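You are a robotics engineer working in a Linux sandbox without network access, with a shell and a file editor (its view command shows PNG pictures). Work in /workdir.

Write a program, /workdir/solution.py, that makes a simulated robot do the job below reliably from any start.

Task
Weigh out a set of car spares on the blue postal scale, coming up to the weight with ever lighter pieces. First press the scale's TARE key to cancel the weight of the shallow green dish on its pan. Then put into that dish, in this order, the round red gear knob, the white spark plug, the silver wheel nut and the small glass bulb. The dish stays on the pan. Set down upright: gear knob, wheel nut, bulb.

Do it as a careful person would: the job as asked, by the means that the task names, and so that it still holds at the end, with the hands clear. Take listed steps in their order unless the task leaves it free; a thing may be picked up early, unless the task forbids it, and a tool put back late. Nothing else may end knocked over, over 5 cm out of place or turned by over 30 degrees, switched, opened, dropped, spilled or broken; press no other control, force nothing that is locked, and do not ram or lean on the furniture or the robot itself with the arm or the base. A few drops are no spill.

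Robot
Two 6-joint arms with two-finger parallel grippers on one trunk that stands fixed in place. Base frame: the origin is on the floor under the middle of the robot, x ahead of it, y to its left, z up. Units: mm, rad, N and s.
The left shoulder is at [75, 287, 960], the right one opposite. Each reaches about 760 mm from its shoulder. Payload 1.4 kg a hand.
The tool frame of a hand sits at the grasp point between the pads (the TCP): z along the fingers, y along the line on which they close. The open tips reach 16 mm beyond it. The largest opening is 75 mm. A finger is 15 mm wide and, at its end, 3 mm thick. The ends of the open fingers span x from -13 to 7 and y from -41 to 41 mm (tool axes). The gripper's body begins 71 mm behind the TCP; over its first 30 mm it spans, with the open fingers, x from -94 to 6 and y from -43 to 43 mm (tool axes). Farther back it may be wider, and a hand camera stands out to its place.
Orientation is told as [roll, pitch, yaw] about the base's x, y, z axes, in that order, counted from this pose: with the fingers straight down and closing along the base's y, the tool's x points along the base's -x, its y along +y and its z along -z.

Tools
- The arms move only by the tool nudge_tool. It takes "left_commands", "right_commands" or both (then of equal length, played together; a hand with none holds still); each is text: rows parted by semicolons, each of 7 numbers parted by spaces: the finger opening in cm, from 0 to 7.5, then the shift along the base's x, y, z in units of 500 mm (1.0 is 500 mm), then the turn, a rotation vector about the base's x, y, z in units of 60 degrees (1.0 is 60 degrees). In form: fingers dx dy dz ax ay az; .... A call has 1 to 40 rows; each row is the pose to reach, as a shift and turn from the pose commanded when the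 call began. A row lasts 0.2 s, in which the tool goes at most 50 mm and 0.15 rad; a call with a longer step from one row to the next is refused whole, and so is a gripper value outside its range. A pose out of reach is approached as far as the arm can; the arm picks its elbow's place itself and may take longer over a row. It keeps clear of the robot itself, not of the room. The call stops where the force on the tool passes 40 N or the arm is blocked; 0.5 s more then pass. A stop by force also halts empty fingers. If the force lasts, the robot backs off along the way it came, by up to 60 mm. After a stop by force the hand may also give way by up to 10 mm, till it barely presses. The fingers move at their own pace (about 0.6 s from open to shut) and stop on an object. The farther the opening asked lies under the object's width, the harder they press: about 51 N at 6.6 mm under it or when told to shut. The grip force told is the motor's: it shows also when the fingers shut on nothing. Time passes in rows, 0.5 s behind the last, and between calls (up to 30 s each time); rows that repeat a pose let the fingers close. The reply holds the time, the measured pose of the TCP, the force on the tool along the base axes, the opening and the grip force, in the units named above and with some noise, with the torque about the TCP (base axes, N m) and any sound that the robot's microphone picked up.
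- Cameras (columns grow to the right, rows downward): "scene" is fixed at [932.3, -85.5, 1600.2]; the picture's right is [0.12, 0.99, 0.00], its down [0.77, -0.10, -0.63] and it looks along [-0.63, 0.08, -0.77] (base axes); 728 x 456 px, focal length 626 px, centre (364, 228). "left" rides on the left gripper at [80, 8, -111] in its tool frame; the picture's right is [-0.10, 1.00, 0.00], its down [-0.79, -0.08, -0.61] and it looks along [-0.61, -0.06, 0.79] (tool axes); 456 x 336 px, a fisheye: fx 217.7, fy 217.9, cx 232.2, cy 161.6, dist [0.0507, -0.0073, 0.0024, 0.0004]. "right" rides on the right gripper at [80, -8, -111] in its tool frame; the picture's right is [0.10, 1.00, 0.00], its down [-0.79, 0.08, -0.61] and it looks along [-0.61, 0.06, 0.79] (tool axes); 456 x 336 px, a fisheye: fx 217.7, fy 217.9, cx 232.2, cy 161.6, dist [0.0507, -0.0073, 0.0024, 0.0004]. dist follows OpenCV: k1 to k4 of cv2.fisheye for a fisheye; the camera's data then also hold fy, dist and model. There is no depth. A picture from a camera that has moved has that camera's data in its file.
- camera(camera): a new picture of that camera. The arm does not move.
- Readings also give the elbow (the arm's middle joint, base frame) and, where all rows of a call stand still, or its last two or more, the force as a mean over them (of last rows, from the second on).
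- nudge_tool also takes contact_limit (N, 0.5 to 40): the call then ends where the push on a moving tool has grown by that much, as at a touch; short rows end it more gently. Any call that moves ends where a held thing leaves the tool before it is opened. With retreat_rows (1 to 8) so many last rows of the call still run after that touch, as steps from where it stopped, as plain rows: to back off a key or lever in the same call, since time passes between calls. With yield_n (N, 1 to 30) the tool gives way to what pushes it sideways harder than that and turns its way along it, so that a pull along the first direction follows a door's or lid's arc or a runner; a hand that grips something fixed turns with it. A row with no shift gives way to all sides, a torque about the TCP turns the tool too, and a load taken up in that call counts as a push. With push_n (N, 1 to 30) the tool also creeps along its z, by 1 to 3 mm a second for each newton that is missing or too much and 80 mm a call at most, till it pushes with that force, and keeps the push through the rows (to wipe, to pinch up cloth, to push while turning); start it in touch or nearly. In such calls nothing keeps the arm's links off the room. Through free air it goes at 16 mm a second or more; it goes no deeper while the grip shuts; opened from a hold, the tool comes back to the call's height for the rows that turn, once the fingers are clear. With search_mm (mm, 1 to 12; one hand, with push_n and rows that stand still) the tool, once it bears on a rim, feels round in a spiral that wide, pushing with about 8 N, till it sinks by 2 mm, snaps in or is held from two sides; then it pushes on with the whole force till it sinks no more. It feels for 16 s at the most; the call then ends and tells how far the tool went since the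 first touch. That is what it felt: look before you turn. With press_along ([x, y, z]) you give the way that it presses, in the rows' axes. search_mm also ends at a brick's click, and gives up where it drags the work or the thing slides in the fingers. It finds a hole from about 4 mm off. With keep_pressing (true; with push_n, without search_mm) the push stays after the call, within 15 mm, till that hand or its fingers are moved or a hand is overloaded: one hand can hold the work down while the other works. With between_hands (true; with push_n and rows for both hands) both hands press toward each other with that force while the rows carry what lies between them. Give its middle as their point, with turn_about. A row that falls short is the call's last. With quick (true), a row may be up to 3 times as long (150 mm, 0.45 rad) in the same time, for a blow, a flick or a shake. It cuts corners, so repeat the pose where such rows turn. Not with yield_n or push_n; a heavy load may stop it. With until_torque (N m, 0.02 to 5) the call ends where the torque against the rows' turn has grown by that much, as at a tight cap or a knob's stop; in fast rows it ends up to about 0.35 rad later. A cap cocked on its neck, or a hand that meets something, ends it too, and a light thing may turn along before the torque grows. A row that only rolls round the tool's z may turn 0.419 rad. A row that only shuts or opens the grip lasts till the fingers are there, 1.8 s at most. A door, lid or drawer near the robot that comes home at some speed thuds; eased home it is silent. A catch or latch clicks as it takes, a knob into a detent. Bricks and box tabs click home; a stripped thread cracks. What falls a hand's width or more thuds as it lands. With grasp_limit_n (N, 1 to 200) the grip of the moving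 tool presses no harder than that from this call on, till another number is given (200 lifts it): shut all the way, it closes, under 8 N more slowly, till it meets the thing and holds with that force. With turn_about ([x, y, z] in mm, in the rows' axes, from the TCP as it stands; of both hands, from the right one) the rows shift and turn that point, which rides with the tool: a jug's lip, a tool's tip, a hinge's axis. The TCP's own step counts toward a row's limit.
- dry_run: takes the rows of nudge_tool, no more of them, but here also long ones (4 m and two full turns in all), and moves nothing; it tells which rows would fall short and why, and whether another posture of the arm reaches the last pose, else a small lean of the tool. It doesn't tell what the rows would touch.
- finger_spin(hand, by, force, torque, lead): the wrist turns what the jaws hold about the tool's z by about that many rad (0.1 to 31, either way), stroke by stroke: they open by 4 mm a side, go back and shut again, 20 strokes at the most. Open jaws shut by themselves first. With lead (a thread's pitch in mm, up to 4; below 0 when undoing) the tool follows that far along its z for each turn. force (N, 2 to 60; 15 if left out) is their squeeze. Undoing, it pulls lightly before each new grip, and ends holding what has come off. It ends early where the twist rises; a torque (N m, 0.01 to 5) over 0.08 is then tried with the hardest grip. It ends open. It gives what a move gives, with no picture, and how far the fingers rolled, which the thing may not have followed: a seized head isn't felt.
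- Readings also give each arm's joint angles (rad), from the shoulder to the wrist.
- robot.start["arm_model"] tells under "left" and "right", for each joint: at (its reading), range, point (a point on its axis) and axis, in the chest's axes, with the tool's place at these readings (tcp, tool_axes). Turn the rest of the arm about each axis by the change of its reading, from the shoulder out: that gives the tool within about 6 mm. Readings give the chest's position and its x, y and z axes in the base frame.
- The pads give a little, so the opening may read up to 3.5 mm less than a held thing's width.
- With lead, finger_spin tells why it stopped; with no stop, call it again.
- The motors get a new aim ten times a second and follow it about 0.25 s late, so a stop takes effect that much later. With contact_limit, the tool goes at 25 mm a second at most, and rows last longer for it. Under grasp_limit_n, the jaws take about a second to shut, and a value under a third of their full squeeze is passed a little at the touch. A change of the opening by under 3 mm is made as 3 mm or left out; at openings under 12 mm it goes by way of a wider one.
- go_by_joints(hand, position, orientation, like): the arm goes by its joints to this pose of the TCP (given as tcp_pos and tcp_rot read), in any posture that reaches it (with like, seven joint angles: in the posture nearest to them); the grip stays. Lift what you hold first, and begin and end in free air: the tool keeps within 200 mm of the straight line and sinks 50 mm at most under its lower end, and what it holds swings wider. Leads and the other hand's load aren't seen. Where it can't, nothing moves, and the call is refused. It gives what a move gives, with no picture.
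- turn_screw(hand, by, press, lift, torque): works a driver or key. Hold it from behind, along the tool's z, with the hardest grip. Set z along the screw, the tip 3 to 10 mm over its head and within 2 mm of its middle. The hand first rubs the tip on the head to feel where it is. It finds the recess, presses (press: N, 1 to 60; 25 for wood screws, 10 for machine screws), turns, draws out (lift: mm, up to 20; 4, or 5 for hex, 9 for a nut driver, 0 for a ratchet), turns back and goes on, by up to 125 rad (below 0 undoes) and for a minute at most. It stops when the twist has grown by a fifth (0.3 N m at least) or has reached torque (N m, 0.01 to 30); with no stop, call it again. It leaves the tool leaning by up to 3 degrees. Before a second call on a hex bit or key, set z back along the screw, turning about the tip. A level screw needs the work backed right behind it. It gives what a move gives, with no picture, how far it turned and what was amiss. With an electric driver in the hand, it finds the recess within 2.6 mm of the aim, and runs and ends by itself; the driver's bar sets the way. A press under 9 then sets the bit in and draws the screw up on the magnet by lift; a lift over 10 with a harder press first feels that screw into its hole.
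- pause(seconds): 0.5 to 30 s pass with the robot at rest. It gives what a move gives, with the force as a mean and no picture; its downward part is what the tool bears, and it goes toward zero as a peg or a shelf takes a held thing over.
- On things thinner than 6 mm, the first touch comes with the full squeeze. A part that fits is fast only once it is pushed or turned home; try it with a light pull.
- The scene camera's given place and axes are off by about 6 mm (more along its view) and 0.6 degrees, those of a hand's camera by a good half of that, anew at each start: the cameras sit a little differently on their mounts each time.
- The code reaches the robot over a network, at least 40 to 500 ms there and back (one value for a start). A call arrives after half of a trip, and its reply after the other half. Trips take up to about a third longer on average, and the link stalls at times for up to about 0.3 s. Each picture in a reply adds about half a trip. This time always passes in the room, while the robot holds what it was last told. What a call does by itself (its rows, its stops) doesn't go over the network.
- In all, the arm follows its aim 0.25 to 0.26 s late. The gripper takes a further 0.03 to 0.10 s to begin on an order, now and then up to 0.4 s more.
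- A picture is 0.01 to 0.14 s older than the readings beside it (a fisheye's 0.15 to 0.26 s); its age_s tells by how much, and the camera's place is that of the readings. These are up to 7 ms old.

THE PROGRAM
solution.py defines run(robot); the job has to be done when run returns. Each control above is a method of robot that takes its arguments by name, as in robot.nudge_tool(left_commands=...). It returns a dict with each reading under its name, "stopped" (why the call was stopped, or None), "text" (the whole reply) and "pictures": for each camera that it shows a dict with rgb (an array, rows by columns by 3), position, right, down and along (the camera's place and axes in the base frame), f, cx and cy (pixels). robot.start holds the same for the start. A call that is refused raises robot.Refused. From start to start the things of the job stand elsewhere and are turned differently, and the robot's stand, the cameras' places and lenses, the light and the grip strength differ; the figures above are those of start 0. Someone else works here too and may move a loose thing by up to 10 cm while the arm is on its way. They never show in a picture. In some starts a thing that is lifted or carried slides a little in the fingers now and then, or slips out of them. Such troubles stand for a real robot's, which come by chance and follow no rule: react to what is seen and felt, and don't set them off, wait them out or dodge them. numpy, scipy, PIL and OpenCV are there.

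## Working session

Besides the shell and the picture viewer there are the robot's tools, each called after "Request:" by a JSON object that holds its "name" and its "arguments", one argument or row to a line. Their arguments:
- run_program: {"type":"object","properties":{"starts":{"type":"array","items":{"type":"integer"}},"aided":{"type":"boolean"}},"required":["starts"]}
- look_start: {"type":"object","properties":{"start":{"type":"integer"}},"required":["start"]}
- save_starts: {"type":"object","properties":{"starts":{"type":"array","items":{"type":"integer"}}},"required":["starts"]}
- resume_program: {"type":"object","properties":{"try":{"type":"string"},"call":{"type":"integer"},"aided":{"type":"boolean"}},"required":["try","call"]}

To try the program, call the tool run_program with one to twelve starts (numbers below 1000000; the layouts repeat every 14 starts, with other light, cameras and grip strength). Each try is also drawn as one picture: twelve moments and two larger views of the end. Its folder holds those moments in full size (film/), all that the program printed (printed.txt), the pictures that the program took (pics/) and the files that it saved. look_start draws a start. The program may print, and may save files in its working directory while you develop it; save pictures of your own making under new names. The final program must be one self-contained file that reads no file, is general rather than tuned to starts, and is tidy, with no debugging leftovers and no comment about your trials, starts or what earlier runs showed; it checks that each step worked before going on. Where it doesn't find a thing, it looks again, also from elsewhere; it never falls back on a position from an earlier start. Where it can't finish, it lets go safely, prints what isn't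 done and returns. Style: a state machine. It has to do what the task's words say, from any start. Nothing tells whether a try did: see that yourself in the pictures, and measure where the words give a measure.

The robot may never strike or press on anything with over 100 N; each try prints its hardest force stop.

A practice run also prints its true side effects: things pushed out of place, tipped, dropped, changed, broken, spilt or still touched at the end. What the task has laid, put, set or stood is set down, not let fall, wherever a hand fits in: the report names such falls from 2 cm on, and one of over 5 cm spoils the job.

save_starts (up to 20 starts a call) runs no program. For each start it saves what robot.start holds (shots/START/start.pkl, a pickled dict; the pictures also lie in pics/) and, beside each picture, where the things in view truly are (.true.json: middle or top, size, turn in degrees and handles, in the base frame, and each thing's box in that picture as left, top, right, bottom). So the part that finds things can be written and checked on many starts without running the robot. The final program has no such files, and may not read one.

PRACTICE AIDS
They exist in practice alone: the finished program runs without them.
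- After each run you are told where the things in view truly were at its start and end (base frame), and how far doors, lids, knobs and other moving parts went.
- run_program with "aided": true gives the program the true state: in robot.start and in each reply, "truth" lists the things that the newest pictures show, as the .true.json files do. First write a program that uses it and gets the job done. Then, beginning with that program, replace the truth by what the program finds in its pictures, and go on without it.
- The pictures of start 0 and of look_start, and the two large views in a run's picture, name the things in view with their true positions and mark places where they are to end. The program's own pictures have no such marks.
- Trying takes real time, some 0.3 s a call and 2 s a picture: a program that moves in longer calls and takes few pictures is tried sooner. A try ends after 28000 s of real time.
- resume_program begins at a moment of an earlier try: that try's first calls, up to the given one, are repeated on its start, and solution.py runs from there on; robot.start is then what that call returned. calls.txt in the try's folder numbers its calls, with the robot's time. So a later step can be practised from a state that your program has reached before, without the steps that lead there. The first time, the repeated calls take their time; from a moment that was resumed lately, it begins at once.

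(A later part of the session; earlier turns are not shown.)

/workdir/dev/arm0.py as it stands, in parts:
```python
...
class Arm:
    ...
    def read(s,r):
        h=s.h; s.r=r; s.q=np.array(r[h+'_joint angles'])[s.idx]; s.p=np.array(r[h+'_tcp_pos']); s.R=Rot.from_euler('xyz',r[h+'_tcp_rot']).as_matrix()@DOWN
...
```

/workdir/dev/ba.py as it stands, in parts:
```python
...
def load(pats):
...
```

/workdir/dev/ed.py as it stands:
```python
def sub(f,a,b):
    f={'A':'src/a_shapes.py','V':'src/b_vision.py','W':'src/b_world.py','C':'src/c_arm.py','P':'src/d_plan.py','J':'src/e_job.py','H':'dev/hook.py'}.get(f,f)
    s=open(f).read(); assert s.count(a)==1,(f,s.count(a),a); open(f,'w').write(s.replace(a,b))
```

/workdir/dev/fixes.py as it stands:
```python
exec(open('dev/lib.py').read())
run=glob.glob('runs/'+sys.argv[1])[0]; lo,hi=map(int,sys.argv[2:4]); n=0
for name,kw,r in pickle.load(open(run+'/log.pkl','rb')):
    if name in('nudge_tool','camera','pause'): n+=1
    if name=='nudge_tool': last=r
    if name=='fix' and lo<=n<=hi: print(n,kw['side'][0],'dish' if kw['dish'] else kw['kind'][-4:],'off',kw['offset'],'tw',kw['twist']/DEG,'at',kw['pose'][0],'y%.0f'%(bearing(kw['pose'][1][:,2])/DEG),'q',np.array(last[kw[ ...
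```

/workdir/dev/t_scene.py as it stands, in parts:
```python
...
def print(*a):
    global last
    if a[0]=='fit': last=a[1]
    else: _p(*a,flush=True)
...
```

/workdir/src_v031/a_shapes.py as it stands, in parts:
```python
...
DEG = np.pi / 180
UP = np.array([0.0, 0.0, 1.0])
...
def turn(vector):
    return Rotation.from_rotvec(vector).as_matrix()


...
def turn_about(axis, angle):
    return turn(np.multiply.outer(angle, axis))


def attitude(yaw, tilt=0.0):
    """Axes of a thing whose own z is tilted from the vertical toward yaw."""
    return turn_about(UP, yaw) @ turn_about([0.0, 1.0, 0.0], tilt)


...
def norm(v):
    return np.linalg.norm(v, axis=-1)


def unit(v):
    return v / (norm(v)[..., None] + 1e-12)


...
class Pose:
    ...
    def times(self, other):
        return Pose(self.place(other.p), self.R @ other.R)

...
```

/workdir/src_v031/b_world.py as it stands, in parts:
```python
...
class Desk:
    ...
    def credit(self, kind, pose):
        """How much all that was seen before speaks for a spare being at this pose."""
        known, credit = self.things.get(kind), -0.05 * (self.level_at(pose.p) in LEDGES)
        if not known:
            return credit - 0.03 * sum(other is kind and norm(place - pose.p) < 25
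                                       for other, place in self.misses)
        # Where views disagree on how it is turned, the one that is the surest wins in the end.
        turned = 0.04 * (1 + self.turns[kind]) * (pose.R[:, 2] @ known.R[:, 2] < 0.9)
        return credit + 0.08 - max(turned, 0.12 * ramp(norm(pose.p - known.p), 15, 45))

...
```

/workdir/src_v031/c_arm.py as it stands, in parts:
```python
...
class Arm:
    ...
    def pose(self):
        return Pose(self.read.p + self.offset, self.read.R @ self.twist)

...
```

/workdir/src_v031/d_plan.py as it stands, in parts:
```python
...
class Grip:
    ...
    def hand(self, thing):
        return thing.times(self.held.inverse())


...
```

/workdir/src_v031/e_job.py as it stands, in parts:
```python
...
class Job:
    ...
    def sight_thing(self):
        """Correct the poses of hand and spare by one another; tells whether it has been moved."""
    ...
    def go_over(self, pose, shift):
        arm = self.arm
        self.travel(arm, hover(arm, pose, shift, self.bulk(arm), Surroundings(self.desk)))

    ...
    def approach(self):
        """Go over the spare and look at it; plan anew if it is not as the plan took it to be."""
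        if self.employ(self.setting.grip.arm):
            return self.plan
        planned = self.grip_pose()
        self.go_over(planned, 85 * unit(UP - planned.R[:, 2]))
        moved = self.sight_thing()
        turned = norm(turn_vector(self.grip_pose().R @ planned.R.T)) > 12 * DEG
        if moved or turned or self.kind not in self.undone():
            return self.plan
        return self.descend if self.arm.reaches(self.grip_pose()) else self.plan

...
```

View /workdir/pics/m.png

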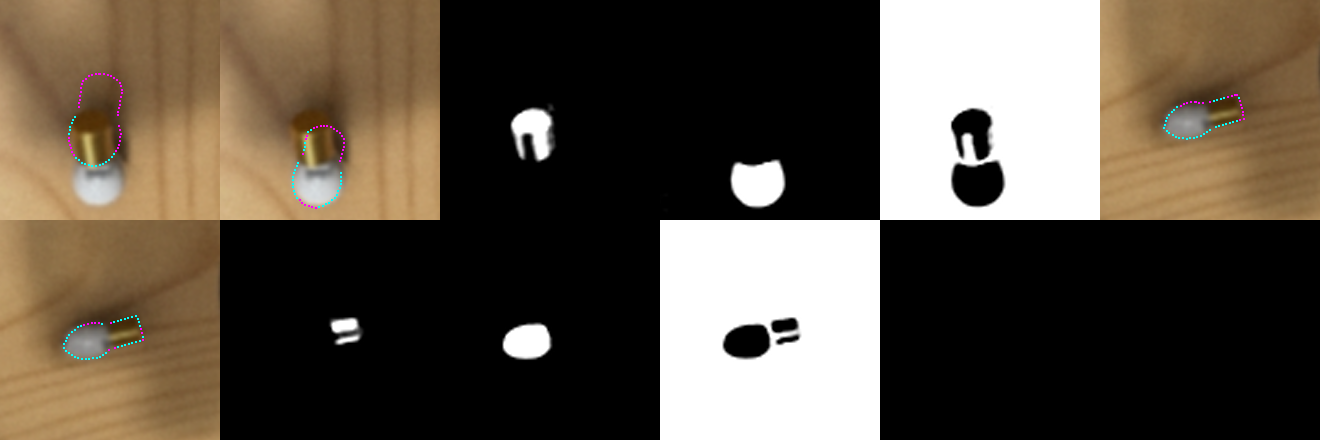

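```bash
cd /workdir && cat src/c_arm.py
```

```text
# ---------------------------------------------------------------- the arms

OPEN = 75.0
FINGERTIP = np.array([4.5, 0, 15.5])
JOINTS = [0, 1, 3, 4, 5, 6]
LEAST_BEND = 0.315      # a straighter elbow does not follow its aim
MOST_CROSSING = 0.97    # swung farther inward, an arm meets the parked one
JOINT_PLAY = np.array([4, 14, 9, 6, 5, 6]) / 1000   # by which friction makes a joint trail
# Sections of a finger: tool z, tool x of its back edge, thickness. Its front edge is at x = 7.
FINGER = np.array([(16, -2, 3), (12, -9, 3), (6, -12, 4.5), (-3, -18, 6), (-16, -28, 10),
                   (-30, -39, 16), (-45, -52, 22), (-60, -70, 25)])
# Spheres (x, y, z, radius) round the gripper's body, the wrist, and the camera on its stalk.
HAND_BODY = np.array([(x, y, -85, 24) for x in (-14, -76) for y in (-45, 0, 45)]
                     + [(-44, 0, -135, 42), (-44, 0, -190, 55), (20, 0, -125, 16),
                        (55, 0, -125, 16), (92, 0, -117, 26)], float)


def finger_points(opening, side):
    return np.array([(x, side * (opening / 2 + out), z) for z, back, thick in FINGER
                     for x in (back, 7) for out in (0, thick)])


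def hand_spheres(opening):
    """Spheres round the hand, and along the line on which its fingertips close."""
    fingers = [(x, side * (opening + thick) / 2, z, thick / 2) for z, back, thick in FINGER
               for x in (back + thick / 3, 7 - thick / 3) for side in (-1, 1)]
    between = [(2, y, 14.5, 1.5) for y in np.linspace(-opening, opening, 7) * 3 / 8]
    return np.vstack([fingers, between, HAND_BODY])


class Hindered(Exception):
    """A step did not go as planned."""


class Arm:
    """One arm: its kinematics, its moves and its camera.

    Poses given to it and told by it are true ones. It learns from pictures of things at
    known places by how much its readings are off.
    """

    def __init__(self, robot, side):
        self.robot, self.side, self.sign = robot, side, 1 if side == "left" else -1
        start, model = robot.start, robot.start["arm_model"][side]
        chest = Pose(np.array(start["chest position"]), np.array(start["chest axes"]).T)
        self.home = np.array(model["at"])[JOINTS]
        self.low, self.high = np.array(model["range"])[JOINTS].T
        self.low[2] = LEAST_BEND
        self.pivots = chest.place(np.array(model["point"])[JOINTS])
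        self.axes = unit(np.array(model["axis"])[JOINTS] @ chest.R.T)
        self.home_tool = chest.times(Pose(np.array(model["tcp"]), np.array(model["tool_axes"]).T))
        self.take(start)
        self.opening = OPEN
        self.lead = np.zeros(6)       # by how much the joints' aims are ahead of the joints
        self.surplus = np.zeros(6)    # and by how much more, after moves that hardly got on
        self.offset, self.twist = np.zeros(3), np.eye(3)
        self.doubt = np.diag(np.square([12, 12, 10, 4 * DEG, 4 * DEG, 4 * DEG, 1, 1, 1]))
        self.landmark, self.last_fix = None, self.read
        self.mount = self.read.inverse().times(View(start["pictures"][side]).pose)
        self.tip_rays = {-1: [], 1: []}

    def take(self, reply):
        side = self.side
        self.q = np.array(reply[side + "_joint angles"])[JOINTS]
        self.width, self.squeeze = reply[side + "_gripper_width"], reply[side + "_gripper_force"]
        self.support = reply[side + "_force"][2]
        self.read = Pose(np.array(reply[side + "_tcp_pos"]), Rotation.from_euler(
            "xyz", reply[side + "_tcp_rot"]).as_matrix() @ TOOL_DOWN)

    @property
    def pose(self):
        return Pose(self.read.p + self.offset, self.read.R @ self.twist)

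    def outward(self, points):
        """The bearing of points from the shoulder."""
        return bearing(points - self.pivots[0])

    def swing_direction(self, point):
        """The way that a point goes when the shoulder alone raises it."""
        return unit(np.cross(point - self.pivots[1], attitude(self.outward(point))[:, 1]))

    # -- kinematics, for many joint vectors at once

    def forward(self, q):
        """True tool positions and axes, and the Jacobians."""
        R, shift = np.tile(np.eye(3), (len(q), 1, 1)), np.zeros((len(q), 3))
        pivots, axes = [], []
        for pivot, axis, angle in zip(self.pivots, self.axes, (q - self.home).T):
            pivots.append(R @ pivot + shift)
            axes.append(R @ axis)
            R = R @ turn_about(axis, angle)
            shift = pivots[-1] - R @ pivot
        p = R @ self.home_tool.p + shift
        columns = np.concatenate([np.cross(axes, p - np.array(pivots)), axes], -1)
        return p + self.offset, R @ (self.home_tool.R @ self.twist), columns.transpose(1, 2, 0)

    def inverse(self, p, R, wanted=True):
        """Joint vectors for these poses, and the room (rad) that each leaves to the limits."""
        q = np.tile([0, 0.9, 1.3, 0.4, np.pi / 2, 0], (len(p), 1))
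        swing = self.outward(p - 100 * R[:, :, 2] - 44 * R[:, :, 0])
        heading = bearing(R[:, :, 1]) - np.pi / 2
        q[:, 0], q[:, 5] = -self.sign * swing, self.sign * wrap(heading - swing)
        weights = np.array([1, 1, 1, 200, 200, 200.0])
        wrist = p - 150 * R[:, :, 2] - 44 * R[:, :, 0]
        miss = np.full(len(p), 100.0)
        busy = np.flatnonzero(wanted & (norm(wrist - self.pivots[1]) < 620))
        for _ in range(16):
            if not len(busy):
                break
            at, axes, J = self.forward(q[busy])
            error = np.c_[p[busy] - at, turn_vector(R[busy] @ axes.transpose(0, 2, 1))] * weights
            miss[busy] = norm(error)
            Jt = J.transpose(0, 2, 1) * weights
            step = np.linalg.solve(Jt @ Jt.transpose(0, 2, 1) + 25 * np.eye(6),
                                   Jt @ error[..., None])[..., 0]
            step /= np.maximum(1, np.abs(step).max(1, keepdims=True) / 0.5)
            q[busy] = np.clip(q[busy] + step, self.low, self.high)
            busy = busy[(miss[busy] > 0.05) & (np.abs(step).max(1) > 1e-4)]
        room = np.c_[q - self.low, self.high - q, 4 * (MOST_CROSSING - q[:, 0])].min(1)
        return q, np.where(miss < 0.5, room, -miss / 100)

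    def reaches(self, pose):
        return self.inverse(pose.p[None], pose.R[None])[1][0] > 0.07

    def joints_for(self, pose):
        q, room = self.inverse(pose.p[None], pose.R[None])
        if room[0] < -0.04:
            raise Hindered(f"a pose is out of the {self.side} arm's reach")
        return q[0]

    # -- moves

    def nudge(self, rows, **options):
        text = ";".join(" ".join(f"{value:.6f}" for value in [self.opening / 10, *row])
                        for row in rows)
        reply = self.robot.nudge_tool(**{self.side + "_commands": text}, **options)
        self.take(reply)
        if reply["stopped"] or "out of reach" in reply["text"]:
            self.lead, self.surplus = np.zeros((2, 6))
            raise Hindered(reply["stopped"] or f"the {self.side} arm fell short")

    def follow(self, waypoints, pace):
        """Go through these joint vectors at so many mm a row, leading each joint by its play."""
        aims, at, lead, start = [self.q + self.lead], self.q, self.lead, self.read.p[2]
        for q in waypoints:
            lead = np.where(np.abs(q - at) > 0.001, np.sign(q - at) * JOINT_PLAY, lead)
            p, R, _ = self.forward(np.linspace(aims[-1], q + lead, 9))
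            turns = norm(turn_vector(R[1:] @ R[:-1].transpose(0, 2, 1)))
            count = int(8 * max(norm(np.diff(p, axis=0)).max() / pace, turns.max() / 0.13)) + 1
            aims += list(np.linspace(aims[-1], q + lead, count + 1)[1:])
            at = q
        p, R, _ = self.forward(np.array(aims + aims[-1:]))
        for first in range(0, len(p) - 1, 40):
            part = slice(first + 1, first + 41)
            self.nudge(np.c_[(p[part] - p[first]) / 500,
                             turn_vector(R[part] @ R[first].T) / (60 * DEG)])
        self.lead = np.clip(aims[-1] - self.q, -JOINT_PLAY, JOINT_PLAY)
        self.surplus += aims[-1] - self.q - self.lead
        self.surplus *= abs(self.read.p[2] - start) < 4
        if self.support > 6.5 and self.pose.p[2] > p[-1, 2] + 5:
            raise Hindered(f"the {self.side} hand came down on something")

    def move(self, pose, pace=35.0, tolerance=12.0):
        """Move, and move again as long as the hand has not got there."""
        for _ in range(4):
            self.follow([self.joints_for(pose)], pace)
            if norm(self.pose.p - pose.p) < tolerance:
                return

    def swung(self, q, height):
        """These joint angles, with the shoulder turned so that the hand rises by this much."""
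        slope = self.forward(q.reshape(-1, 6))[2][:, 2, 1]
        return q + np.eye(6)[1] * height / slope.reshape(*q.shape[:-1], 1)

    def steer(self, lead, rows):
        """Shift the joints' aims, in so many rows, till they lead by this much."""
        aims = np.linspace(self.q + self.lead, self.q + lead, rows + 1)
        p, R, _ = self.forward(aims)
        steps = np.c_[(p - p[0]) / 500, turn_vector(R @ R[0].T) / (60 * DEG)]
        self.nudge(np.vstack([steps[1:], steps[-1]]))
        self.lead = aims[-1] - self.q

    def come_down(self, pose, heights):
        """Pass through the places from which swings down by these heights would end at the pose."""
        self.follow([self.swung(self.joints_for(pose), height) for height in heights], pace=12)

    def line_up(self, pose, height):
        """Come down to this height, and correct till a swing from there would end at the pose.

        Returns False if the hand is held up even there.
        """
        for _ in range(4):
            self.come_down(pose, [height])
            if self.pose.p[2] > pose.p[2] + height + 4 and not (self.dip(11) or self.dip(7)):
                return False
            landing = self.swung(self.q, pose.p[2] - self.pose.p[2])
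            if norm(self.forward(landing[None])[0][0] - pose.p) < 1.5:
                break
        return True

    def dip(self, depth, rows=3):
        """Swing down with the shoulder alone; tells whether the hand went along.

        Thus it can only lag behind because it is held up, and not because a joint turns back
        and sticks.
        """
        height, lead = self.read.p[2], self.lead.copy()
        lead[1] = max(lead[1], JOINT_PLAY[1])
        self.steer(self.swung(self.q, -depth) - self.q + lead, rows)
        return height - self.read.p[2] > 2.5

    def ease_off(self):
        """Stop pressing on what the hand has come to rest on."""
        self.lead, self.surplus = self.lead + self.surplus, np.zeros(6)
        self.steer(np.zeros(6), 2)

    def rise(self, height):
        """Swing the hand up by this much."""
        goal = self.read.p[2] + height
        for _ in range(5):
            if goal - self.read.p[2] > 6:
                self.follow([self.swung(self.q, goal - self.read.p[2])], pace=10)

    def touch_down(self, pose, spare):
        """Come to rest at this pose, or over it, or up to so many mm under it."""
        if not self.line_up(pose, 12):
            return self.ease_off()
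        self.dip(self.pose.p[2] - pose.p[2] - 1, rows=5)
        self.sink(pose.p[2] - spare)

    def sink(self, lowest):
        """Swing down in small steps till the hand is held up."""
        while self.dip(7, 3):
            if self.pose.p[2] < lowest:
                raise Hindered("the hand met nothing to rest on")
        self.ease_off()

    def rests_on(self, level):
        """Take note that the fingertips touch this level."""
        tips = np.vstack([finger_points(self.width, side)[:8] for side in (-1, 1)])
        excess = self.pose.place(tips)[:, 2].min() - level - 1
        if excess > 11:
            raise Hindered("a finger came down on something")
        doubt = self.doubt + np.diag([1, 1, 4] + [DEG ** 2] * 3 + [0] * 3)
        gain = doubt[2] / (doubt[2, 2] + 0.3)
        self.offset = self.offset - gain[:3] * excess
        self.doubt, self.last_fix = doubt - np.outer(gain, doubt[2]), self.read

    def press(self, force):
        self.nudge(np.zeros((5, 6)), push_n=force, press_along=[0, 0, -1])
        self.lead, self.surplus = np.zeros((2, 6))

    def holds(self):
        return self.opening == 0 and self.width > 4 and self.squeeze > 2

    def check_hold(self):
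        if not self.holds():
            raise Hindered("the fingers have lost their hold")

    def set_fingers(self, opening, force=None):
        self.opening = opening
        options = {} if force is None else {"grasp_limit_n": force}
        self.nudge(np.zeros((3, 6)), **options)

    # -- seeing

    def look(self):
        view = View(self.robot.camera(camera=self.side)["pictures"][self.side])
        view.pose = self.mount
        if self.width > OPEN - 2:
            self.calibrate_mount(view)
            view.pose = self.mount
        for side in (-1, 1):
            finger = finger_points(self.width, side)
            for first in range(0, len(finger) - 4, 4):
                view.free[view.cover(finger[first:first + 8])] = 0
        view.free[int(view.project([0, 0, -52])[1]):] = 0
        view.pose = self.pose.times(self.mount)
        return view

    def calibrate_mount(self, view):
        """Shift the camera on its mount so that it sees the open fingertips where they are."""
        tips = {side: np.array([5.2, side * 39.2, 16]) for side in (-1, 1)}
        weight, pull = np.eye(3) * 0.01, self.mount.p * 0.01
        for side, tip in tips.items():
            pixel = find_fingertip(view, tip)
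            if pixel is not None and norm(pixel - view.project(tip)) < 13:
                self.tip_rays[side].append(view.rays(pixel))
            if self.tip_rays[side]:
                ray = unit(np.median(self.tip_rays[side], 0))
                across = np.eye(3) - np.outer(ray, ray)
                weight, pull = weight + across, pull + across @ tip
        self.mount = Pose(np.linalg.solve(weight, pull), self.mount.R)

    def fix(self, view, known, spreads, fit):
        """Correct the hand's pose, and a body's place and yaw, by a picture of the body.

        The spreads tell how well the body's place (mm) and yaw are known beforehand, and
        fit(poses, covariance) gives the correction. Returns the body's pose, or None.
        """
        way = norm(self.read.p - self.last_fix.p) + 120 * norm(
            turn_vector(self.read.R @ self.last_fix.R.T))
        doubt = self.doubt + np.diag(np.square(
            [0.6 + 0.025 * way] * 3 + [(0.1 + 0.004 * way) * DEG] * 3 + [0.1, 0.1, 0.001]))
        if self.landmark is not known:
            doubt[6:], doubt[:, 6:] = 0, 0
            doubt[6:, 6:] = np.diag(np.square([spreads[0], spreads[0], spreads[1]]))
        hand = self.pose

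        def poses(x):
            return (Pose(hand.p + x[:3], hand.R @ turn(x[3:6])).times(self.mount),
                    Pose(known.p + [x[6], x[7], 0], turn_about(UP, x[8]) @ known.R))

        state, doubt = fit(poses, doubt)
        if state is None:
            return None
        self.offset, self.twist = self.offset + state[:3], self.twist @ turn(state[3:6])
        view.pose, self.landmark = poses(state)
        self.doubt, self.last_fix = (doubt + doubt.T) / 2, self.read
        return self.landmark
```

```bash
cd /workdir && cat src/d_plan.py
```

```text
# ---------------------------------------------------------------- keeping clear

UNFIT = 100.0       # a plan that costs this much is not to be carried out
TRUNK = (Pose(np.array([78.0, 0.0, 855.0]), np.eye(3)), (135, 443, 52), 0)


def box_gap(spheres, boxes):
    """The least gap between each set of spheres and boxes given as (pose, half sizes, margin)."""
    gap = np.full(spheres.shape[:-2], 99.0)
    for pose, half, margin in boxes:
        x, y, z = np.moveaxis(np.abs(pose.local(spheres[..., :3])) - half, -1, 0)
        distance = (np.sqrt(sum(np.maximum(beyond, 0) ** 2 for beyond in (x, y, z)))
                    + np.minimum(np.maximum(np.maximum(x, y), z), 0))
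        gap = np.minimum(gap, (distance - spheres[..., 3]).min(-1) - margin)
    return gap


def bottom(spheres):
    return (spheres[..., 2] - spheres[..., 3]).min(-1)


def carried(spheres, p, R):
    """Spheres that are given in the tool's frame, for each of many poses of the tool."""
    centres = spheres[:, :3] @ R.transpose(0, 2, 1) + p[:, None]
    return np.concatenate([centres, np.broadcast_to(spheres[:, 3:], (*centres.shape[:2], 1))], -1)


def swept(spheres, arm, q):
    """Likewise, all along the swing down to each of these joint vectors."""
    return np.concatenate([carried(spheres, *arm.forward(arm.swung(q, height))[:2])
                           for height in (54, 36, 18, 0)], 1)


def crowding(gap):
    return (np.maximum(15 - gap, 0) / 4.2) ** 3 + UNFIT * (gap < 1)


def strain(room):
    return (np.maximum(0.5 - room, 0) / 0.16) ** 3 + UNFIT * (room < 0.09)


class Surroundings:
    """What a hand has to keep clear of."""

    def __init__(self, desk, without=None):
        def box(centre, half):
            return Pose(desk.dish.place(centre), desk.dish.R), half, 0

        # For a spare that lies beside the dish, a finger may come down on the rim.
        rim = 6 * (without in desk.things and desk.level_at(desk.things[without].p) == PAN)
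        self.bodies = [kind.box(pose) for kind, pose in desk.things.items() if kind is not without]
        self.scale = ([box((-28, 0, -31), (113, 86, 18)), box((0, 0, -31), (86, 101, 27))]
                      + [box((x, 0, -1), (3, 60 - rim, 9)) for x in (rim - 82, 82 - rim)]
                      + [box((0, y, -1), (85 - rim, 3, 9)) for y in (rim - 57, 57 - rim)])
        self.back_of_desk = [box((430, 0, -1), (300, 900, 45))]

    def gap(self, spheres, level):
        """The gaps to what stands higher than a level."""
        return box_gap(spheres, self.bodies + [(pose, half, 0) for pose, half, _ in self.scale
                                               if pose.p[2] + half[2] > level + 4])

    def room(self, spheres, margin):
        """The room that a hand on its way has, beyond this margin."""
        return np.min([self.gap(spheres, TABLE) - margin, bottom(spheres) - TABLE - margin,
                       box_gap(spheres, [TRUNK]) - 4, box_gap(spheres, self.back_of_desk)], 0)

    def hand_cost(self, spheres, level):
        """What speaks against working here, with the fingertips near this level."""
        body = spheres[:, -len(HAND_BODY):]
        gap = np.min([self.gap(spheres, level), box_gap(body, [TRUNK]), bottom(body) - level], 0)
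        return crowding(gap) + 6 * ramp(box_gap(spheres, self.back_of_desk), 10, -40)

    def hidden(self, place, width, eyes, level):
        """About how much of a thing of this width is hidden from each of these eyes (0 to 1)."""
        shares = np.linspace(0.08, 0.5, 8)[:, None]
        line = np.pad(place + shares * (eyes[:, None] - place), [(0, 0), (0, 0), (0, 1)])
        return ramp(self.gap(line, level), width / 2, 0)


def hover(arm, pose, shift, spheres, surroundings):
    """A pose that is in reach and in the clear, shifted from another as nearly as wanted."""
    out, up = grid(np.arange(-60, 46, 15), np.arange(-30, 61, 15))
    changes = np.c_[out, 0 * out, up] @ attitude(arm.outward(pose.p)).T
    p, R = pose.p + shift + changes, np.tile(pose.R, (len(changes), 1, 1))
    lack = np.maximum(-surroundings.room(carried(spheres, p, R), 22), 0)
    costs = norm(changes) + 5 * lack + 1000 * (arm.inverse(p, R)[1] < 0.07)
    return Pose(p[costs.argmin()], pose.R)


def swing_start(arm, pose, spheres, surroundings):
    """The lowest pose, on the swing down to this one, that is well in the clear."""
    p, R, _ = arm.forward(arm.swung(arm.joints_for(pose), np.arange(42, 103, 5.0)[:, None]))
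    lowest = np.minimum(surroundings.room(carried(spheres, p, R), 20), 0).argmax()
    return Pose(p[lowest], R[lowest])


def route(arm, goal, spheres, surroundings, margin):
    """Joint waypoints to the goal, raised at the shoulder wherever something is in the way."""
    line = np.linspace(arm.q, arm.joints_for(goal), 15)
    rise = np.array([0, 1, 0, -1, 0, 0]) / arm.forward(line)[2][:, 2, 1:2]
    lifts, steps = np.arange(0, 200, 8.0), np.arange(len(line))
    q = np.clip(line[:, None] + lifts[:, None] * rise[:, None], arm.low + 0.02, arm.high - 0.02)
    room = surroundings.room(carried(spheres, *arm.forward(q.reshape(-1, 6))[:2]), margin)
    room = np.minimum.accumulate(room.reshape(len(line), -1)[:, ::-1], 1)[:, ::-1]
    wanted = np.minimum(0, np.minimum(room[0, 0] + 7 * steps, room[-1, 0] + 7 * steps[::-1]))
    needed = np.minimum((room < wanted[:, None]).sum(1), len(lifts) - 1)
    needed = np.max(needed - 2 * np.maximum(np.abs(steps - steps[:, None]) - 1, 0), 1)
    return [*q[steps, needed][0 if needed[0] else 1:], *[line[-1]] * int(needed[-1] > 0)]


# ---------------------------------------------------------------- planning

@dataclass(eq=False)
class Grip:
    """A way of holding a thing."""
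    arm: Arm
    opening: float
    held: Pose        # the thing's pose in the hand
    cost: float

    def hand(self, thing):
        return thing.times(self.held.inverse())


@dataclass(eq=False)
class Setting:
    """A way of setting a gripped thing down."""
    grip: Grip
    hand: Pose
    level: float
    opening: float
    cost: float = 0.0
    spot: int = 0
    body: tuple = None            # the thing's box, once it rests
    spheres: np.ndarray = None    # round thing and hand, all the way down

    def outcome(self):
        """The spot at which this leaves the thing and, if that lies, the way it points."""
        axis = self.hand.R @ self.grip.held.R[:, 2]
        return self.spot, None if axis[2] > 0.8 else round(bearing(axis) / (15 * DEG)) % 24


def tip_depth(R, opening):
    """How far the fingertips reach below the TCP."""
    tips = np.vstack([finger_points(0, side) for side in (-1, 1)])
    return np.max(-R[..., 2, :] @ tips.T, -1) + np.abs(R[..., 2, 1]) * opening / 2


def all_grips(arm, kind, thing, plays, twists, rolls):
    """Grips on a thing, with so much play (mm) between the open fingers, and turned so (degrees).

    The thing lies as deep between the pads as the level under it allows, and off their middle
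    by as much as lets both fingers pass it on their slanting way down.
    """
    tilt, height = kind.rest(thing)
    play, twist, lean, roll = grid(plays, twists, np.arange(-5, 7) * 7.5, rolls if tilt else [0])
    opening = kind.width + play + 2 * (kind is KNOB)
    R = tool_axes(kind.yaw(thing) + twist * DEG, lean * DEG, roll * DEG)
    x = -2.3 + 3.2 * lean * DEG
    z = (tip_depth(R, opening) + 3 * (kind is KNOB) + x * R[:, 2, 0] - height) / -R[:, 2, 2]
    slant = arm.swing_direction(thing.p) @ R
    y = (kind is not KNOB) * (25 - z) / 2 * slant[:, 1] / np.maximum(-slant[:, 2], 0.2)
    places = np.where(z[:, None] > 1, np.c_[x, y, z], [-4, 0, 1])
    axes = R.transpose(0, 2, 1) @ thing.R
    on_corners = (kind is NUT and not tilt) * (1 + np.cos(6 * twist * DEG))
    costs = (((15 - play / 2 + np.abs(y)) / 4.5) ** 3 + np.abs((lean - 8) / 17) ** 3
             + (roll / 7) ** 2 + 3 * on_corners + np.maximum(z - 9, 0) ** 2)
    square = np.abs(axes[:, 1, 2]) < (0.5 if kind is KNOB else 0.01)
    return [Grip(arm, opening[k], Pose(places[k], axes[k]), costs[k])
            for k in np.flatnonzero(square & (z < 14))]


def attitudes_for(kind, held, tilt):
    """Axes of a hand with no heading that give the held thing about this tilt, and their costs."""
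    lean, roll = grid(np.arange(-38, 49), np.arange(-30, 31, 2))
    R = tool_axes(0.0, lean * DEG, roll * DEG)
    errors = np.abs(tilt_of(R @ held.R[:, 2]) - tilt) / ((20 if kind is NUT else 11) * DEG)
    costs = 13 * errors ** 2 + (roll / 15) ** 2
    best = costs.argmin()
    fit = (roll == roll[best]) & ((lean - lean[best]) % 8 == 0) & (errors < 1)
    return R[fit], costs[fit]


def find_settings(kind, grip, tilt, spots, surroundings):
    """Ways of setting the gripped thing down, with this tilt, at these spots."""
    arm, held, opening = grip.arm, grip.held, kind.width + 14
    attitudes, costs = attitudes_for(kind, held, tilt)
    spot, pick, twist = grid(np.arange(len(spots)), np.arange(len(costs)), np.arange(-7, 8))
    if not len(spot):
        return []
    level = round(spots[0, 2])
    R = attitude((np.round(arm.outward(spots[spot]) / (15 * DEG)) + twist) * 15 * DEG) @ attitudes[pick]
    p = spots[spot] - R @ held.p
    p[:, 2] = level + np.maximum(tip_depth(R, opening), np.max(-R[:, 2] @ held.place(kind.points).T, 1))
    body = carried(kind.spheres(held), p, R)
    costs = (grip.cost + costs[pick] + (twist / 4) ** 2
             + crowding(surroundings.gap(body, level) + (3 if level > TABLE else -20)))
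    q, room = arm.inverse(p, R, costs < UNFIT)
    costs += strain(room)
    kept = np.argsort(costs)[:min(500, np.sum(costs < UNFIT))]
    if not len(kept):
        return []
    spheres = swept(np.vstack([kind.spheres(held), hand_spheres(opening)]), arm, q[kept])
    costs[kept] += surroundings.hand_cost(spheres, level)
    return [Setting(grip, Pose(p[k], R[k]), level, opening, costs[k], spot[k],
                    kind.box(Pose(p[k], R[k]).times(held)), sweep)
            for k, sweep in zip(kept, spheres) if costs[k] < UNFIT]


def cheapest(options, group_of, each=1):
    """The cheapest few options of each group, in the order of their costs."""
    kept, sizes = [], Counter()
    for option in sorted(options, key=lambda option: option.cost):
        sizes[group := group_of(option)] += 1
        kept += [option] * (sizes[group] <= each)
    return kept


def arrange(choices):
    """The setting for the first thing that also leaves the best room for those that follow.

    For each thing, in order, choices holds its settings.
    """
    plans, costs = np.zeros((1, 0), int), np.zeros(1, np.float32)
    for settings in choices:
        spheres = np.array([setting.spheres for setting in settings])
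        spheres = spheres[:, bottom(spheres.transpose(1, 0, 2)) < DISH_FLOOR + 65]
        costs = costs[:, None] + np.float32([setting.cost for setting in settings])
        for earlier, picks in zip(choices, plans.T):
            costs += np.float32([crowding(box_gap(spheres, [one.body])) for one in earlier])[picks]
        best = np.argpartition(costs, min(costs.size - 1, 10 ** 5), None)[:10 ** 5]
        plans, costs = np.c_[plans[best // len(settings)], best % len(settings)], costs.flat[best]
    return choices[0][plans[costs.argmin(), 0]]


class Planner:
    """Chooses arms, grips and places."""

    def __init__(self, desk, arms):
        self.desk, self.arms = desk, arms
        self.failed = []        # (arm, pose of its hand) for each grip that went wrong
        self.blocked = []       # the places at which the held spare could not be set down

    def key_press(self):
        """The arm and the axes of its hand for pressing the TARE key, or None."""
        key, options = self.desk.dish.place(TARE_KEY), []
        twist, lean = grid(np.arange(-45, 46, 15) * DEG, np.arange(10, 41, 5) * DEG)
        for arm in self.arms:
            R = tool_axes(arm.outward(key) + twist, lean)
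            p = key - R @ FINGERTIP
            costs = (Surroundings(self.desk).hand_cost(carried(hand_spheres(0), p, R), PAN)
                     + strain(arm.inverse(p + 30 * UP, R)[1]) + twist ** 2 + (lean / 0.35) ** 2)
            options += zip(costs, [arm] * len(R), R)
        cost, arm, R = min(options, key=lambda option: option[0])
        return (arm, R) if cost < UNFIT else None

    def grips(self, kind):
        """The grips that can be had on a spare: the best for each way it may lie in each hand."""
        thing, surroundings = self.desk.things[kind], Surroundings(self.desk, kind)
        level, found = self.desk.level_at(thing.p), []
        for arm in self.arms:
            grips = all_grips(arm, kind, thing, (30, 21, 13, 7), range(0, 360, 15), range(-21, 22, 7))
            hands = [grip.hand(thing) for grip in grips]
            p, R = np.array([hand.p for hand in hands]), np.array([hand.R for hand in hands])
            q, room = arm.inverse(p, R)
            costs = (strain(room) + 0.4 * q[:, 5] ** 2 + [grip.cost for grip in grips]
                     + 20 * surroundings.hidden(thing.p, kind.width, p + R @ arm.mount.p, level))
            for tried, pose in self.failed:
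                alike = norm(turn_vector(R @ pose.R.T)) < 0.3
                costs += (tried is arm) * (norm(p - pose.p) < 30) * (2 + 4 * alike)
            for opening in {grip.opening for grip in grips}:
                alike = np.array([grip.opening == opening for grip in grips]) & (costs < UNFIT)
                if alike.any():
                    spheres = swept(hand_spheres(opening), arm, q[alike])
                    costs[alike] += surroundings.hand_cost(spheres, level)
            found += [replace(grip, cost=cost) for grip, cost in zip(grips, costs) if cost < UNFIT]
        return cheapest(found, lambda grip: (grip.arm, *np.round(10 * grip.held.R[:, 2])))

    def unblocked(self, spots):
        return np.array([spot for spot in spots
                         if all(norm((spot - place)[:2]) > 13 for place in self.blocked)])

    def into_dish(self, kind, grips):
        """The best few settings with these grips for each spot of the dish, cheapest first."""
        x, y = grid(np.arange(-55, 56, 10), np.arange(-30, 31, 6))
        spots = self.unblocked(self.desk.dish.place(np.c_[x, y, 0 * x]))
        surroundings = Surroundings(self.desk, kind)
        found = [setting for grip in grips
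                 for setting in find_settings(kind, grip, kind.rests[0][0], spots, surroundings)]
        unlike = cheapest(found, lambda one: (one.spot, round(bearing(one.hand.R[:, 1]) / 0.26)))
        return cheapest([one for one in unlike if one.cost < unlike[0].cost + 18],
                        lambda one: one.spot, 1 if kind is KNOB else 4)

    def by_way_of_table(self, kind, grips):
        """Settings on the table from which new grips lead into the dish, with their whole costs."""
        settings = partial(find_settings, kind, spots=self.unblocked(self.desk.bare),
                           surroundings=Surroundings(self.desk, kind))
        for tilt, _ in kind.rests:
            firsts, onward = [setting for grip in grips[:40] for setting in settings(grip, tilt)], {}
            for arm in self.arms if firsts else ():
                ahead = Pose(arm.pivots[0] + [450, 0, 0], attitude(0.0, tilt))
                for grip in all_grips(arm, kind, ahead, [30], (0, 180) if tilt else [30], [0]):
                    last = self.into_dish(kind, [replace(grip, cost=0.0)])
                    # What has tipped beyond the level takes more than one grip to right.
                    rest = last[0].cost if last else 25 * tilt if tilt > 95 * DEG else UNFIT
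                    for second in settings(grip, tilt) if rest < UNFIT else ():
                        onward[second.outcome()] = min(onward.get(second.outcome(), UNFIT),
                                                       second.cost + rest)
            yield from (replace(first, cost=first.cost + onward[first.outcome()] + 10)
                        for first in firsts if first.outcome() in onward)

    def choose(self, kind, grips, later):
        """The best setting with one of these grips, mindful of the spares to follow, or None."""
        direct = self.into_dish(kind, grips)
        if not direct or direct[0].cost > grips[0].cost + 20:
            detour = min(self.by_way_of_table(kind, grips) if grips else (),
                         key=lambda setting: setting.cost, default=None)
            if not direct or detour and detour.cost < direct[0].cost:
                return detour
        others = [self.into_dish(other, self.grips(other)[:8])
                  for other in later if other in self.desk.things]
        return arrange([direct, *filter(None, others)])
```

```bash
cd /workdir && diff -r src src_v031 && cat > dev/t17.py <<'E'
exec(open('dev/lib.py').read())
rows=[]
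for run in sorted(glob.glob('runs/024*')+glob.glob('runs/031*')+glob.glob('runs/028*')):
    log=pickle.load(open(run+'/log.pkl','rb')); q={}; st=''
    for name,kw,r in log:
        if name=='state': st=kw['name']
        if r and 'left_joint angles' in r: q={s:np.array(r[s+'_joint angles']) for s in('left','right')}
        if name=='fix' and kw['ok']: rows.append((run,kw['side'],st,kw['kind'],q[kw['side']],kw['twist'],kw['offset'],kw['sd'],kw['hand']))
pickle.dump(rows,open('cache_fix.pkl','wb'))
E
python3 dev/t17.py; cat > dev/t18.py <<'E'
exec(open('dev/lib.py').read())
rows=pickle.load(open('cache_fix.pkl','rb'))
from collections import defaultdict
G=defaultdict(list)
for r in rows:
    if r[2] in('tare','set_down') : G[r[0],r[1]].append(r)
k=0
for key,R in G.items():
    q6=np.array([r[4][6] for r in R])
    if np.ptp(q6)>1.0 and k<9:
        k+=1; print(key)
        last=None
        for r in R:
            if last is None or abs(r[4][6]-last)>.3: print('  ',r[2],r[3],np.round(r[4],2).tolist(),r[5]/DEG,r[6],r[7][3:6]/DEG); last=r[4][6]
E
python3 dev/t18.py
```

```text
('runs/024_start111', 'right')
   tare None [0.49, 0.58, 0.0, 1.21, 1.18, 1.57, 0.01] [ 1.6 -3.6  2.7] [-23.    7.2   0.6] [0.4 0.4 0.4]
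   tare None [0.49, 0.76, 0.0, 1.13, 1.15, 1.52, -0.34] [ 1.3 -3.1  2.2] [-21.2   4.3   1.9] [0.5 0.4 0.4]
   set_down spark plug [0.57, 0.95, 0.0, 0.9, 0.7, 2.06, 0.7] [-0.5 -1.8  2.9] [-17.1   7.8   5.5] [0.4 0.3 0.4]
('runs/024_start111', 'left')
   set_down wheel nut [0.67, 1.02, 0.0, 0.7, 1.01, 1.79, 0.61] [-0.3 -0.9 -2.5] [-18.9   3.    0.2] [0.4 0.4 0.4]
   set_down bulb [0.6, 0.93, 0.0, 0.92, 0.61, 1.31, -0.43] [-0.9  0.1 -2. ] [-18.1   9.5   1.8] [0.3 0.3 0.3]
('runs/024_start134', 'left')
   set_down wheel nut [0.56, 1.0, 0.0, 0.74, 1.18, 1.78, 0.72] [ 1.3 -0.2 -4.8] [ 7.3  0.3 -0.7] [0.4 0.3 0.4]
   set_down bulb [0.5, 0.88, 0.0, 0.88, 0.86, 1.49, -0.34] [ 2.  -1.1 -4. ] [8.  7.1 2.3] [0.3 0.4 0.4]
('runs/024_start139', 'right')
   tare None [0.48, 0.58, 0.0, 1.2, 1.18, 1.57, -0.0] [ 0.7 -3.4  1.1] [-13.4   1.8   2.8] [0.4 0.4 0.4]
   set_down gear knob [0.41, 0.92, 0.0, 0.87, 1.15, 1.25, -1.16] [ 2.5 -0.9  0.1] [-13.4  -3.3   3.2] [0.3 0.2 0.4]
   set_down spark plug [0.34, 1.05, 0.0, 0.75, 0.8, 1.02, -0.85] [-0.8 -3.2  0.1] [-10.1  -0.    0.9] [0.6 0.5 0.3]
('runs/024_start38', 'right')
   tare None [0.49, 0.59, 0.0, 1.18, 1.19, 1.57, -0.0] [0.5 2.8 0.9] [ -3.9 -12.9   8.4] [0.4 0.5 0.4]
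   set_down spark plug [0.6, 0.91, 0.0, 0.85, 0.97, 1.88, 0.79] [1.3 1.8 0.3] [  1.9 -11.2  -3.2] [0.4 0.2 0.4]
('runs/024_start39', 'left')
   set_down wheel nut [0.37, 0.91, 0.0, 0.93, 1.0, 1.09, -1.18] [-0.5 -0.8 -0.1] [ 2.7 -5.8  1.5] [0.4 0.3 0.4]
   set_down bulb [0.45, 0.98, 0.0, 0.84, 0.74, 1.55, -0.05] [ 0.7 -0.7 -0.5] [ 2.  -7.   0.3] [0.5 0.3 0.4]
('runs/024_start40', 'left')
   tare None [0.06, 0.11, 0.0, 1.8, 1.15, 1.57, 0.0] [ 1.6 -2.7 -1.9] [1.5 3.5 5.5] [0.4 0.6 0.4]
   set_down gear knob [0.06, 0.48, 0.0, 1.56, 1.08, 1.51, 0.57] [ 1.7 -1.8 -1.3] [ 6.9 -1.   6.1] [0.8 0.3 0.4]
   set_down wheel nut [-0.12, 0.7, 0.0, 1.49, 1.12, 1.39, 0.87] [ 3.4  0.2 -1.3] [11.3  6.8  3.6] [0.4 0.3 0.4]
('runs/024_start42', 'left')
   set_down wheel nut [0.53, 0.99, 0.0, 0.8, 0.93, 1.38, -0.53] [ 0.4  0.3 -2.6] [-10.2  -1.8  -0.9] [0.3 0.4 0.4]
   set_down bulb [0.64, 1.0, 0.0, 0.74, 1.14, 1.8, 0.83] [-1.1  0.2 -2.5] [-12.3  -9.2  -0.5] [0.5 0.4 0.4]
('runs/028_start6', 'right')
   tare None [0.61, 0.6, 0.0, 1.16, 1.2, 1.57, 0.0] [ 2.2 -1.2  3.5] [-11.1  -9.6  -2.7] [0.3 0.4 0.4]
   tare None [0.64, 0.73, 0.0, 1.16, 1.1, 1.5, -0.31] [ 1.6 -0.5  3.6] [ -7.5 -13.9  -1.3] [0.4 0.4 0.4]
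   set_down gear knob [0.66, 0.96, 0.0, 0.8, 1.01, 1.33, -0.67] [1.  1.1 3.2] [ -1.5 -10.5  -0.3] [0.3 0.3 0.4]
   set_down spark plug [0.62, 1.0, 0.0, 0.71, 0.94, 1.96, 0.73] [ 0.5 -1.5  2.8] [-3.  -5.2 -0.3] [0.4 0.3 0.4]
```

```bash
cd /workdir && cat > dev/t18.py <<'E'
exec(open('dev/lib.py').read())
rows=pickle.load(open('cache_fix.pkl','rb'))
from collections import defaultdict
G=defaultdict(list)
for r in rows:
    if r[2] in('tare','set_down') : G[r[0],r[1]].append(r)
E=defaultdict(list)
for key,R in G.items():
    sg=1 if key[1]=='left' else -1
    last={}
    for r in R: last[r[2],r[3]]=r
    R=list(last.values())
    for i,a in enumerate(R):
        for b in R[i+1:]:
            d=b[4][6]-a[4][6]
            if abs(d)>0.6:
                for f in (-1,0,0.5,1): E[f].append((turn_about(UP,sg*f*d)@a[5]-b[5])/DEG)
                Ra,Rb=a[8][1],b[8][1]
                sw=attitude(-sg*(b[4][0]-a[4][0]))
                E['arm'].append((Rb.T@sw@Ra@a[5]-b[5])/DEG)
for k,e in E.items(): print(k,len(e),np.sqrt(np.mean(np.square(e),0)).round(2).tolist(),np.percentile(norm(np.array(e)),[50,90,100]))
E
python3 dev/t18.py; python3 dev/fixes.py '031*start49' 100 140 2>&1 | tail -8
```

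```text
-1 50 [2.84, 2.2, 0.74] [2.9 6.  7.1]
0 50 [1.8, 1.47, 0.74] [2.  3.7 5.4]
0.5 50 [0.94, 1.16, 0.74] [1.4 2.6 3.4]
1 50 [0.78, 0.64, 0.74] [1.1 1.9 2.4]
arm 50 [1.07, 0.78, 0.45] [1.1 2.2 2.5]
100 l dish off [-7.8 -5.6  9.8] tw [-4.8 -3.7  3.6] at [560.7 -31.5 820. ] y-47 q [0.58, 0.69, 0.0, 1.08, 1.11, 1.57, 0.0]
102 l  nut off [-7.7 -1.3 14.2] tw [-5.1 -3.5  3.7] at [540.1 139.1 789. ] y0 q [0.25, 0.83, 0.0, 1.08, 0.94, 1.38, -0.27]
104 l  nut off [-5.9  0.5 10.1] tw [-4.7 -3.4  3.7] at [539.4 139.4 789. ] y0 q [0.25, 0.9, 0.0, 0.98, 1.04, 1.3, -0.53]
107 l  nut off [-3.3 -2.3  9.5] tw [-4.6 -3.1  3.8] at [538.9 139.8 789. ] y0 q [0.28, 0.95, 0.0, 1.11, 0.77, 1.34, -0.42]
112 l  nut off [-3.3 -5.2  6. ] tw [-4.4 -3.   5.3] at [539. 140. 789.] y0 q [0.27, 0.97, 0.0, 1.14, 0.75, 1.34, -0.38]
117 l  nut off [-1.3 -5.6  6. ] tw [-4.5 -3.3  5.2] at [538.9 140.  789. ] y0 q [0.26, 0.94, 0.0, 1.21, 0.7, 1.35, -0.33]
121 l dish off [-6.3 -7.9  7.4] tw [-2.1 -4.5  3.5] at [560.7 -31.5 820. ] y-47 q [0.6, 0.94, 0.0, 0.88, 0.87, 1.62, 0.4]
123 l dish off [-6.7 -7.7  7.7] tw [-2.  -4.9  3.5] at [560.7 -31.5 820. ] y-47 q [0.6, 1.06, 0.0, 0.76, 0.96, 1.66, 0.37]
```

```bash
cd /workdir && cat > /tmp/e1.py <<'E'
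exec(open('dev/ed.py').read())
sub('C','''        return Pose(self.read.p + self.offset, self.read.R @ self.twist)
''','''        return Pose(self.read.p + self.offset, self.read.R @ self.rolled(self.twist, self.q))

    def rolled(self, twist, q):
        """A twist in the hand's axes. It arises ahead of the last joint and does not roll along."""
        roll = turn_about(UP, self.sign * q[..., 5])
        return roll @ twist @ np.swapaxes(roll, -1, -2)
''')
sub('C','''        return p + self.offset, R @ (self.home_tool.R @ self.twist), columns.transpose(1, 2, 0)
''','''        R = R @ self.home_tool.R @ self.rolled(self.twist, q)
        return p + self.offset, R, columns.transpose(1, 2, 0)
''')
sub('C','''            return (Pose(hand.p + x[:3], hand.R @ turn(x[3:6])).times(self.mount),
''','''            axes = hand.R @ self.rolled(turn(x[3:6]), self.q)
            return (Pose(hand.p + x[:3], axes).times(self.mount),
''')
sub('J','''        self.go_over(planned, 85 * unit(UP - planned.R[:, 2]))
        moved = self.sight_thing()
''','''        self.planner.failed.append((self.arm, planned))
        self.go_over(planned, 85 * unit(UP - planned.R[:, 2]))
        moved = self.sight_thing()
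        self.planner.failed.pop()
''')
sub('W','''            return credit - 0.03 * sum(other is kind and norm(place - pose.p) < 25
                                       for other, place in self.misses)
''','''            misses = sum(other is kind and norm(p - pose.p) < 25 for other, p in self.misses)
            return credit - 0.03 * min(misses, 4)
''')
E
python3 /tmp/e1.py; sed -n 1,110p src/a_shapes.py; grep -n "twist" src/[de]*.py | head -20
```

```text
"""Tare the postal scale, then set knob, plug, nut and bulb into the dish on its pan.

Units are mm, rad and N. A thing's own z is its axis; lying things have it level.
"""
from collections import Counter
from copy import copy
from dataclasses import dataclass, replace
from functools import partial
from itertools import product

import cv2
import numpy as np
from scipy.spatial.transform import Rotation

DEG = np.pi / 180
UP = np.array([0.0, 0.0, 1.0])
TOOL_DOWN = np.diag([-1.0, 1.0, -1.0])
TABLE = 780.0


# ---------------------------------------------------------------- geometry

def turn(vector):
    return Rotation.from_rotvec(vector).as_matrix()


def turn_vector(matrix):
    return Rotation.from_matrix(matrix).as_rotvec()


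def turn_about(axis, angle):
    return turn(np.multiply.outer(angle, axis))


def attitude(yaw, tilt=0.0):
    """Axes of a thing whose own z is tilted from the vertical toward yaw."""
    return turn_about(UP, yaw) @ turn_about([0.0, 1.0, 0.0], tilt)


def tool_axes(heading, lean, roll=0.0):
    """Axes of a hand whose fingers lean from straight down toward heading, and to its left."""
    return attitude(heading) @ turn_about([1.0, 0.0, 0.0], roll) @ attitude(0.0, -lean) @ TOOL_DOWN


def norm(v):
    return np.linalg.norm(v, axis=-1)


def unit(v):
    return v / (norm(v)[..., None] + 1e-12)


def bearing(v):
    return np.arctan2(v[..., 1], v[..., 0])


def tilt_of(axes):
    return np.arccos(np.clip(axes[..., 2], -1, 1))


def wrap(angle):
    return (angle + np.pi) % (2 * np.pi) - np.pi


def ramp(value, zero, one):
    return np.clip((value - zero) / (one - zero), 0, 1)


def grid(*axes):
    """All combinations of the values, as one flat array for each axis."""
    return [a.ravel() for a in np.meshgrid(*axes, indexing="ij")]


def lathe(profile, sides=20):
    angles = np.arange(sides) * 2 * np.pi / sides
    return np.array([[r * np.cos(a), r * np.sin(a), z] for z, r in profile for a in angles])


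def slab(x, y, half_x, half_y, heights, corner=0.5):
    points = []
    for quarter, (sx, sy) in enumerate(((1, 1), (-1, 1), (-1, -1), (1, -1))):
        for a in np.linspace(quarter, quarter + 1, 4) * np.pi / 2:
            points += [[x + sx * (half_x - corner) + corner * np.cos(a),
                        y + sy * (half_y - corner) + corner * np.sin(a), z] for z in heights]
    return np.array(points)


def around(z, radius, degrees):
    return np.array([radius * np.cos(degrees * DEG), radius * np.sin(degrees * DEG), z])


def ring(z, radius, sides, slope=0.0):
    """The edges round a body at one height: their ends, and the normals of both faces."""
    step = 360 // sides
    return [(around(z, radius, a), around(z, radius, a + step), around(0, 1, a + step / 2),
             around(slope, 1, a + step / 2)) for a in range(0, 360, step)]


def ribs(low, high, sides):
    """Likewise the edges along a body, between two (z, radius) pairs."""
    step, slope = 360 // sides, (low[1] - high[1]) / (high[0] - low[0])
    return [(around(*low, a), around(*high, a), around(slope, 1, a - step / 2),
             around(slope, 1, a + step / 2)) for a in range(0, 360, step)]


def dashes(edges):
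    """The edges, cut into short lengths."""
    cut = []
    for start, end, *normals in edges:
        marks = np.linspace(start, end, round(norm(end - start) / 1.5) + 1)
src/d_plan.py:151:def all_grips(arm, kind, thing, plays, twists, rolls):
src/d_plan.py:158:    play, twist, lean, roll = grid(plays, twists, np.arange(-5, 7) * 7.5, rolls if tilt else [0])
src/d_plan.py:160:    R = tool_axes(kind.yaw(thing) + twist * DEG, lean * DEG, roll * DEG)
src/d_plan.py:167:    on_corners = (kind is NUT and not tilt) * (1 + np.cos(6 * twist * DEG))
src/d_plan.py:190:    spot, pick, twist = grid(np.arange(len(spots)), np.arange(len(costs)), np.arange(-7, 8))
src/d_plan.py:194:    R = attitude((np.round(arm.outward(spots[spot]) / (15 * DEG)) + twist) * 15 * DEG) @ attitudes[pick]
src/d_plan.py:198:    costs = (grip.cost + costs[pick] + (twist / 4) ** 2
src/d_plan.py:249:        twist, lean = grid(np.arange(-45, 46, 15) * DEG, np.arange(10, 41, 5) * DEG)
src/d_plan.py:251:            R = tool_axes(arm.outward(key) + twist, lean)
src/d_plan.py:254:                     + strain(arm.inverse(p + 30 * UP, R)[1]) + twist ** 2 + (lean / 0.35) ** 2)
src/e_job.py:139:        twist, lean = grid([0, 30, -30, 60, -60, 90, -90], np.arange(5, 26, 5))
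src/e_job.py:140:        R = tool_axes(arm.outward(place) + twist * DEG, lean * DEG)
```

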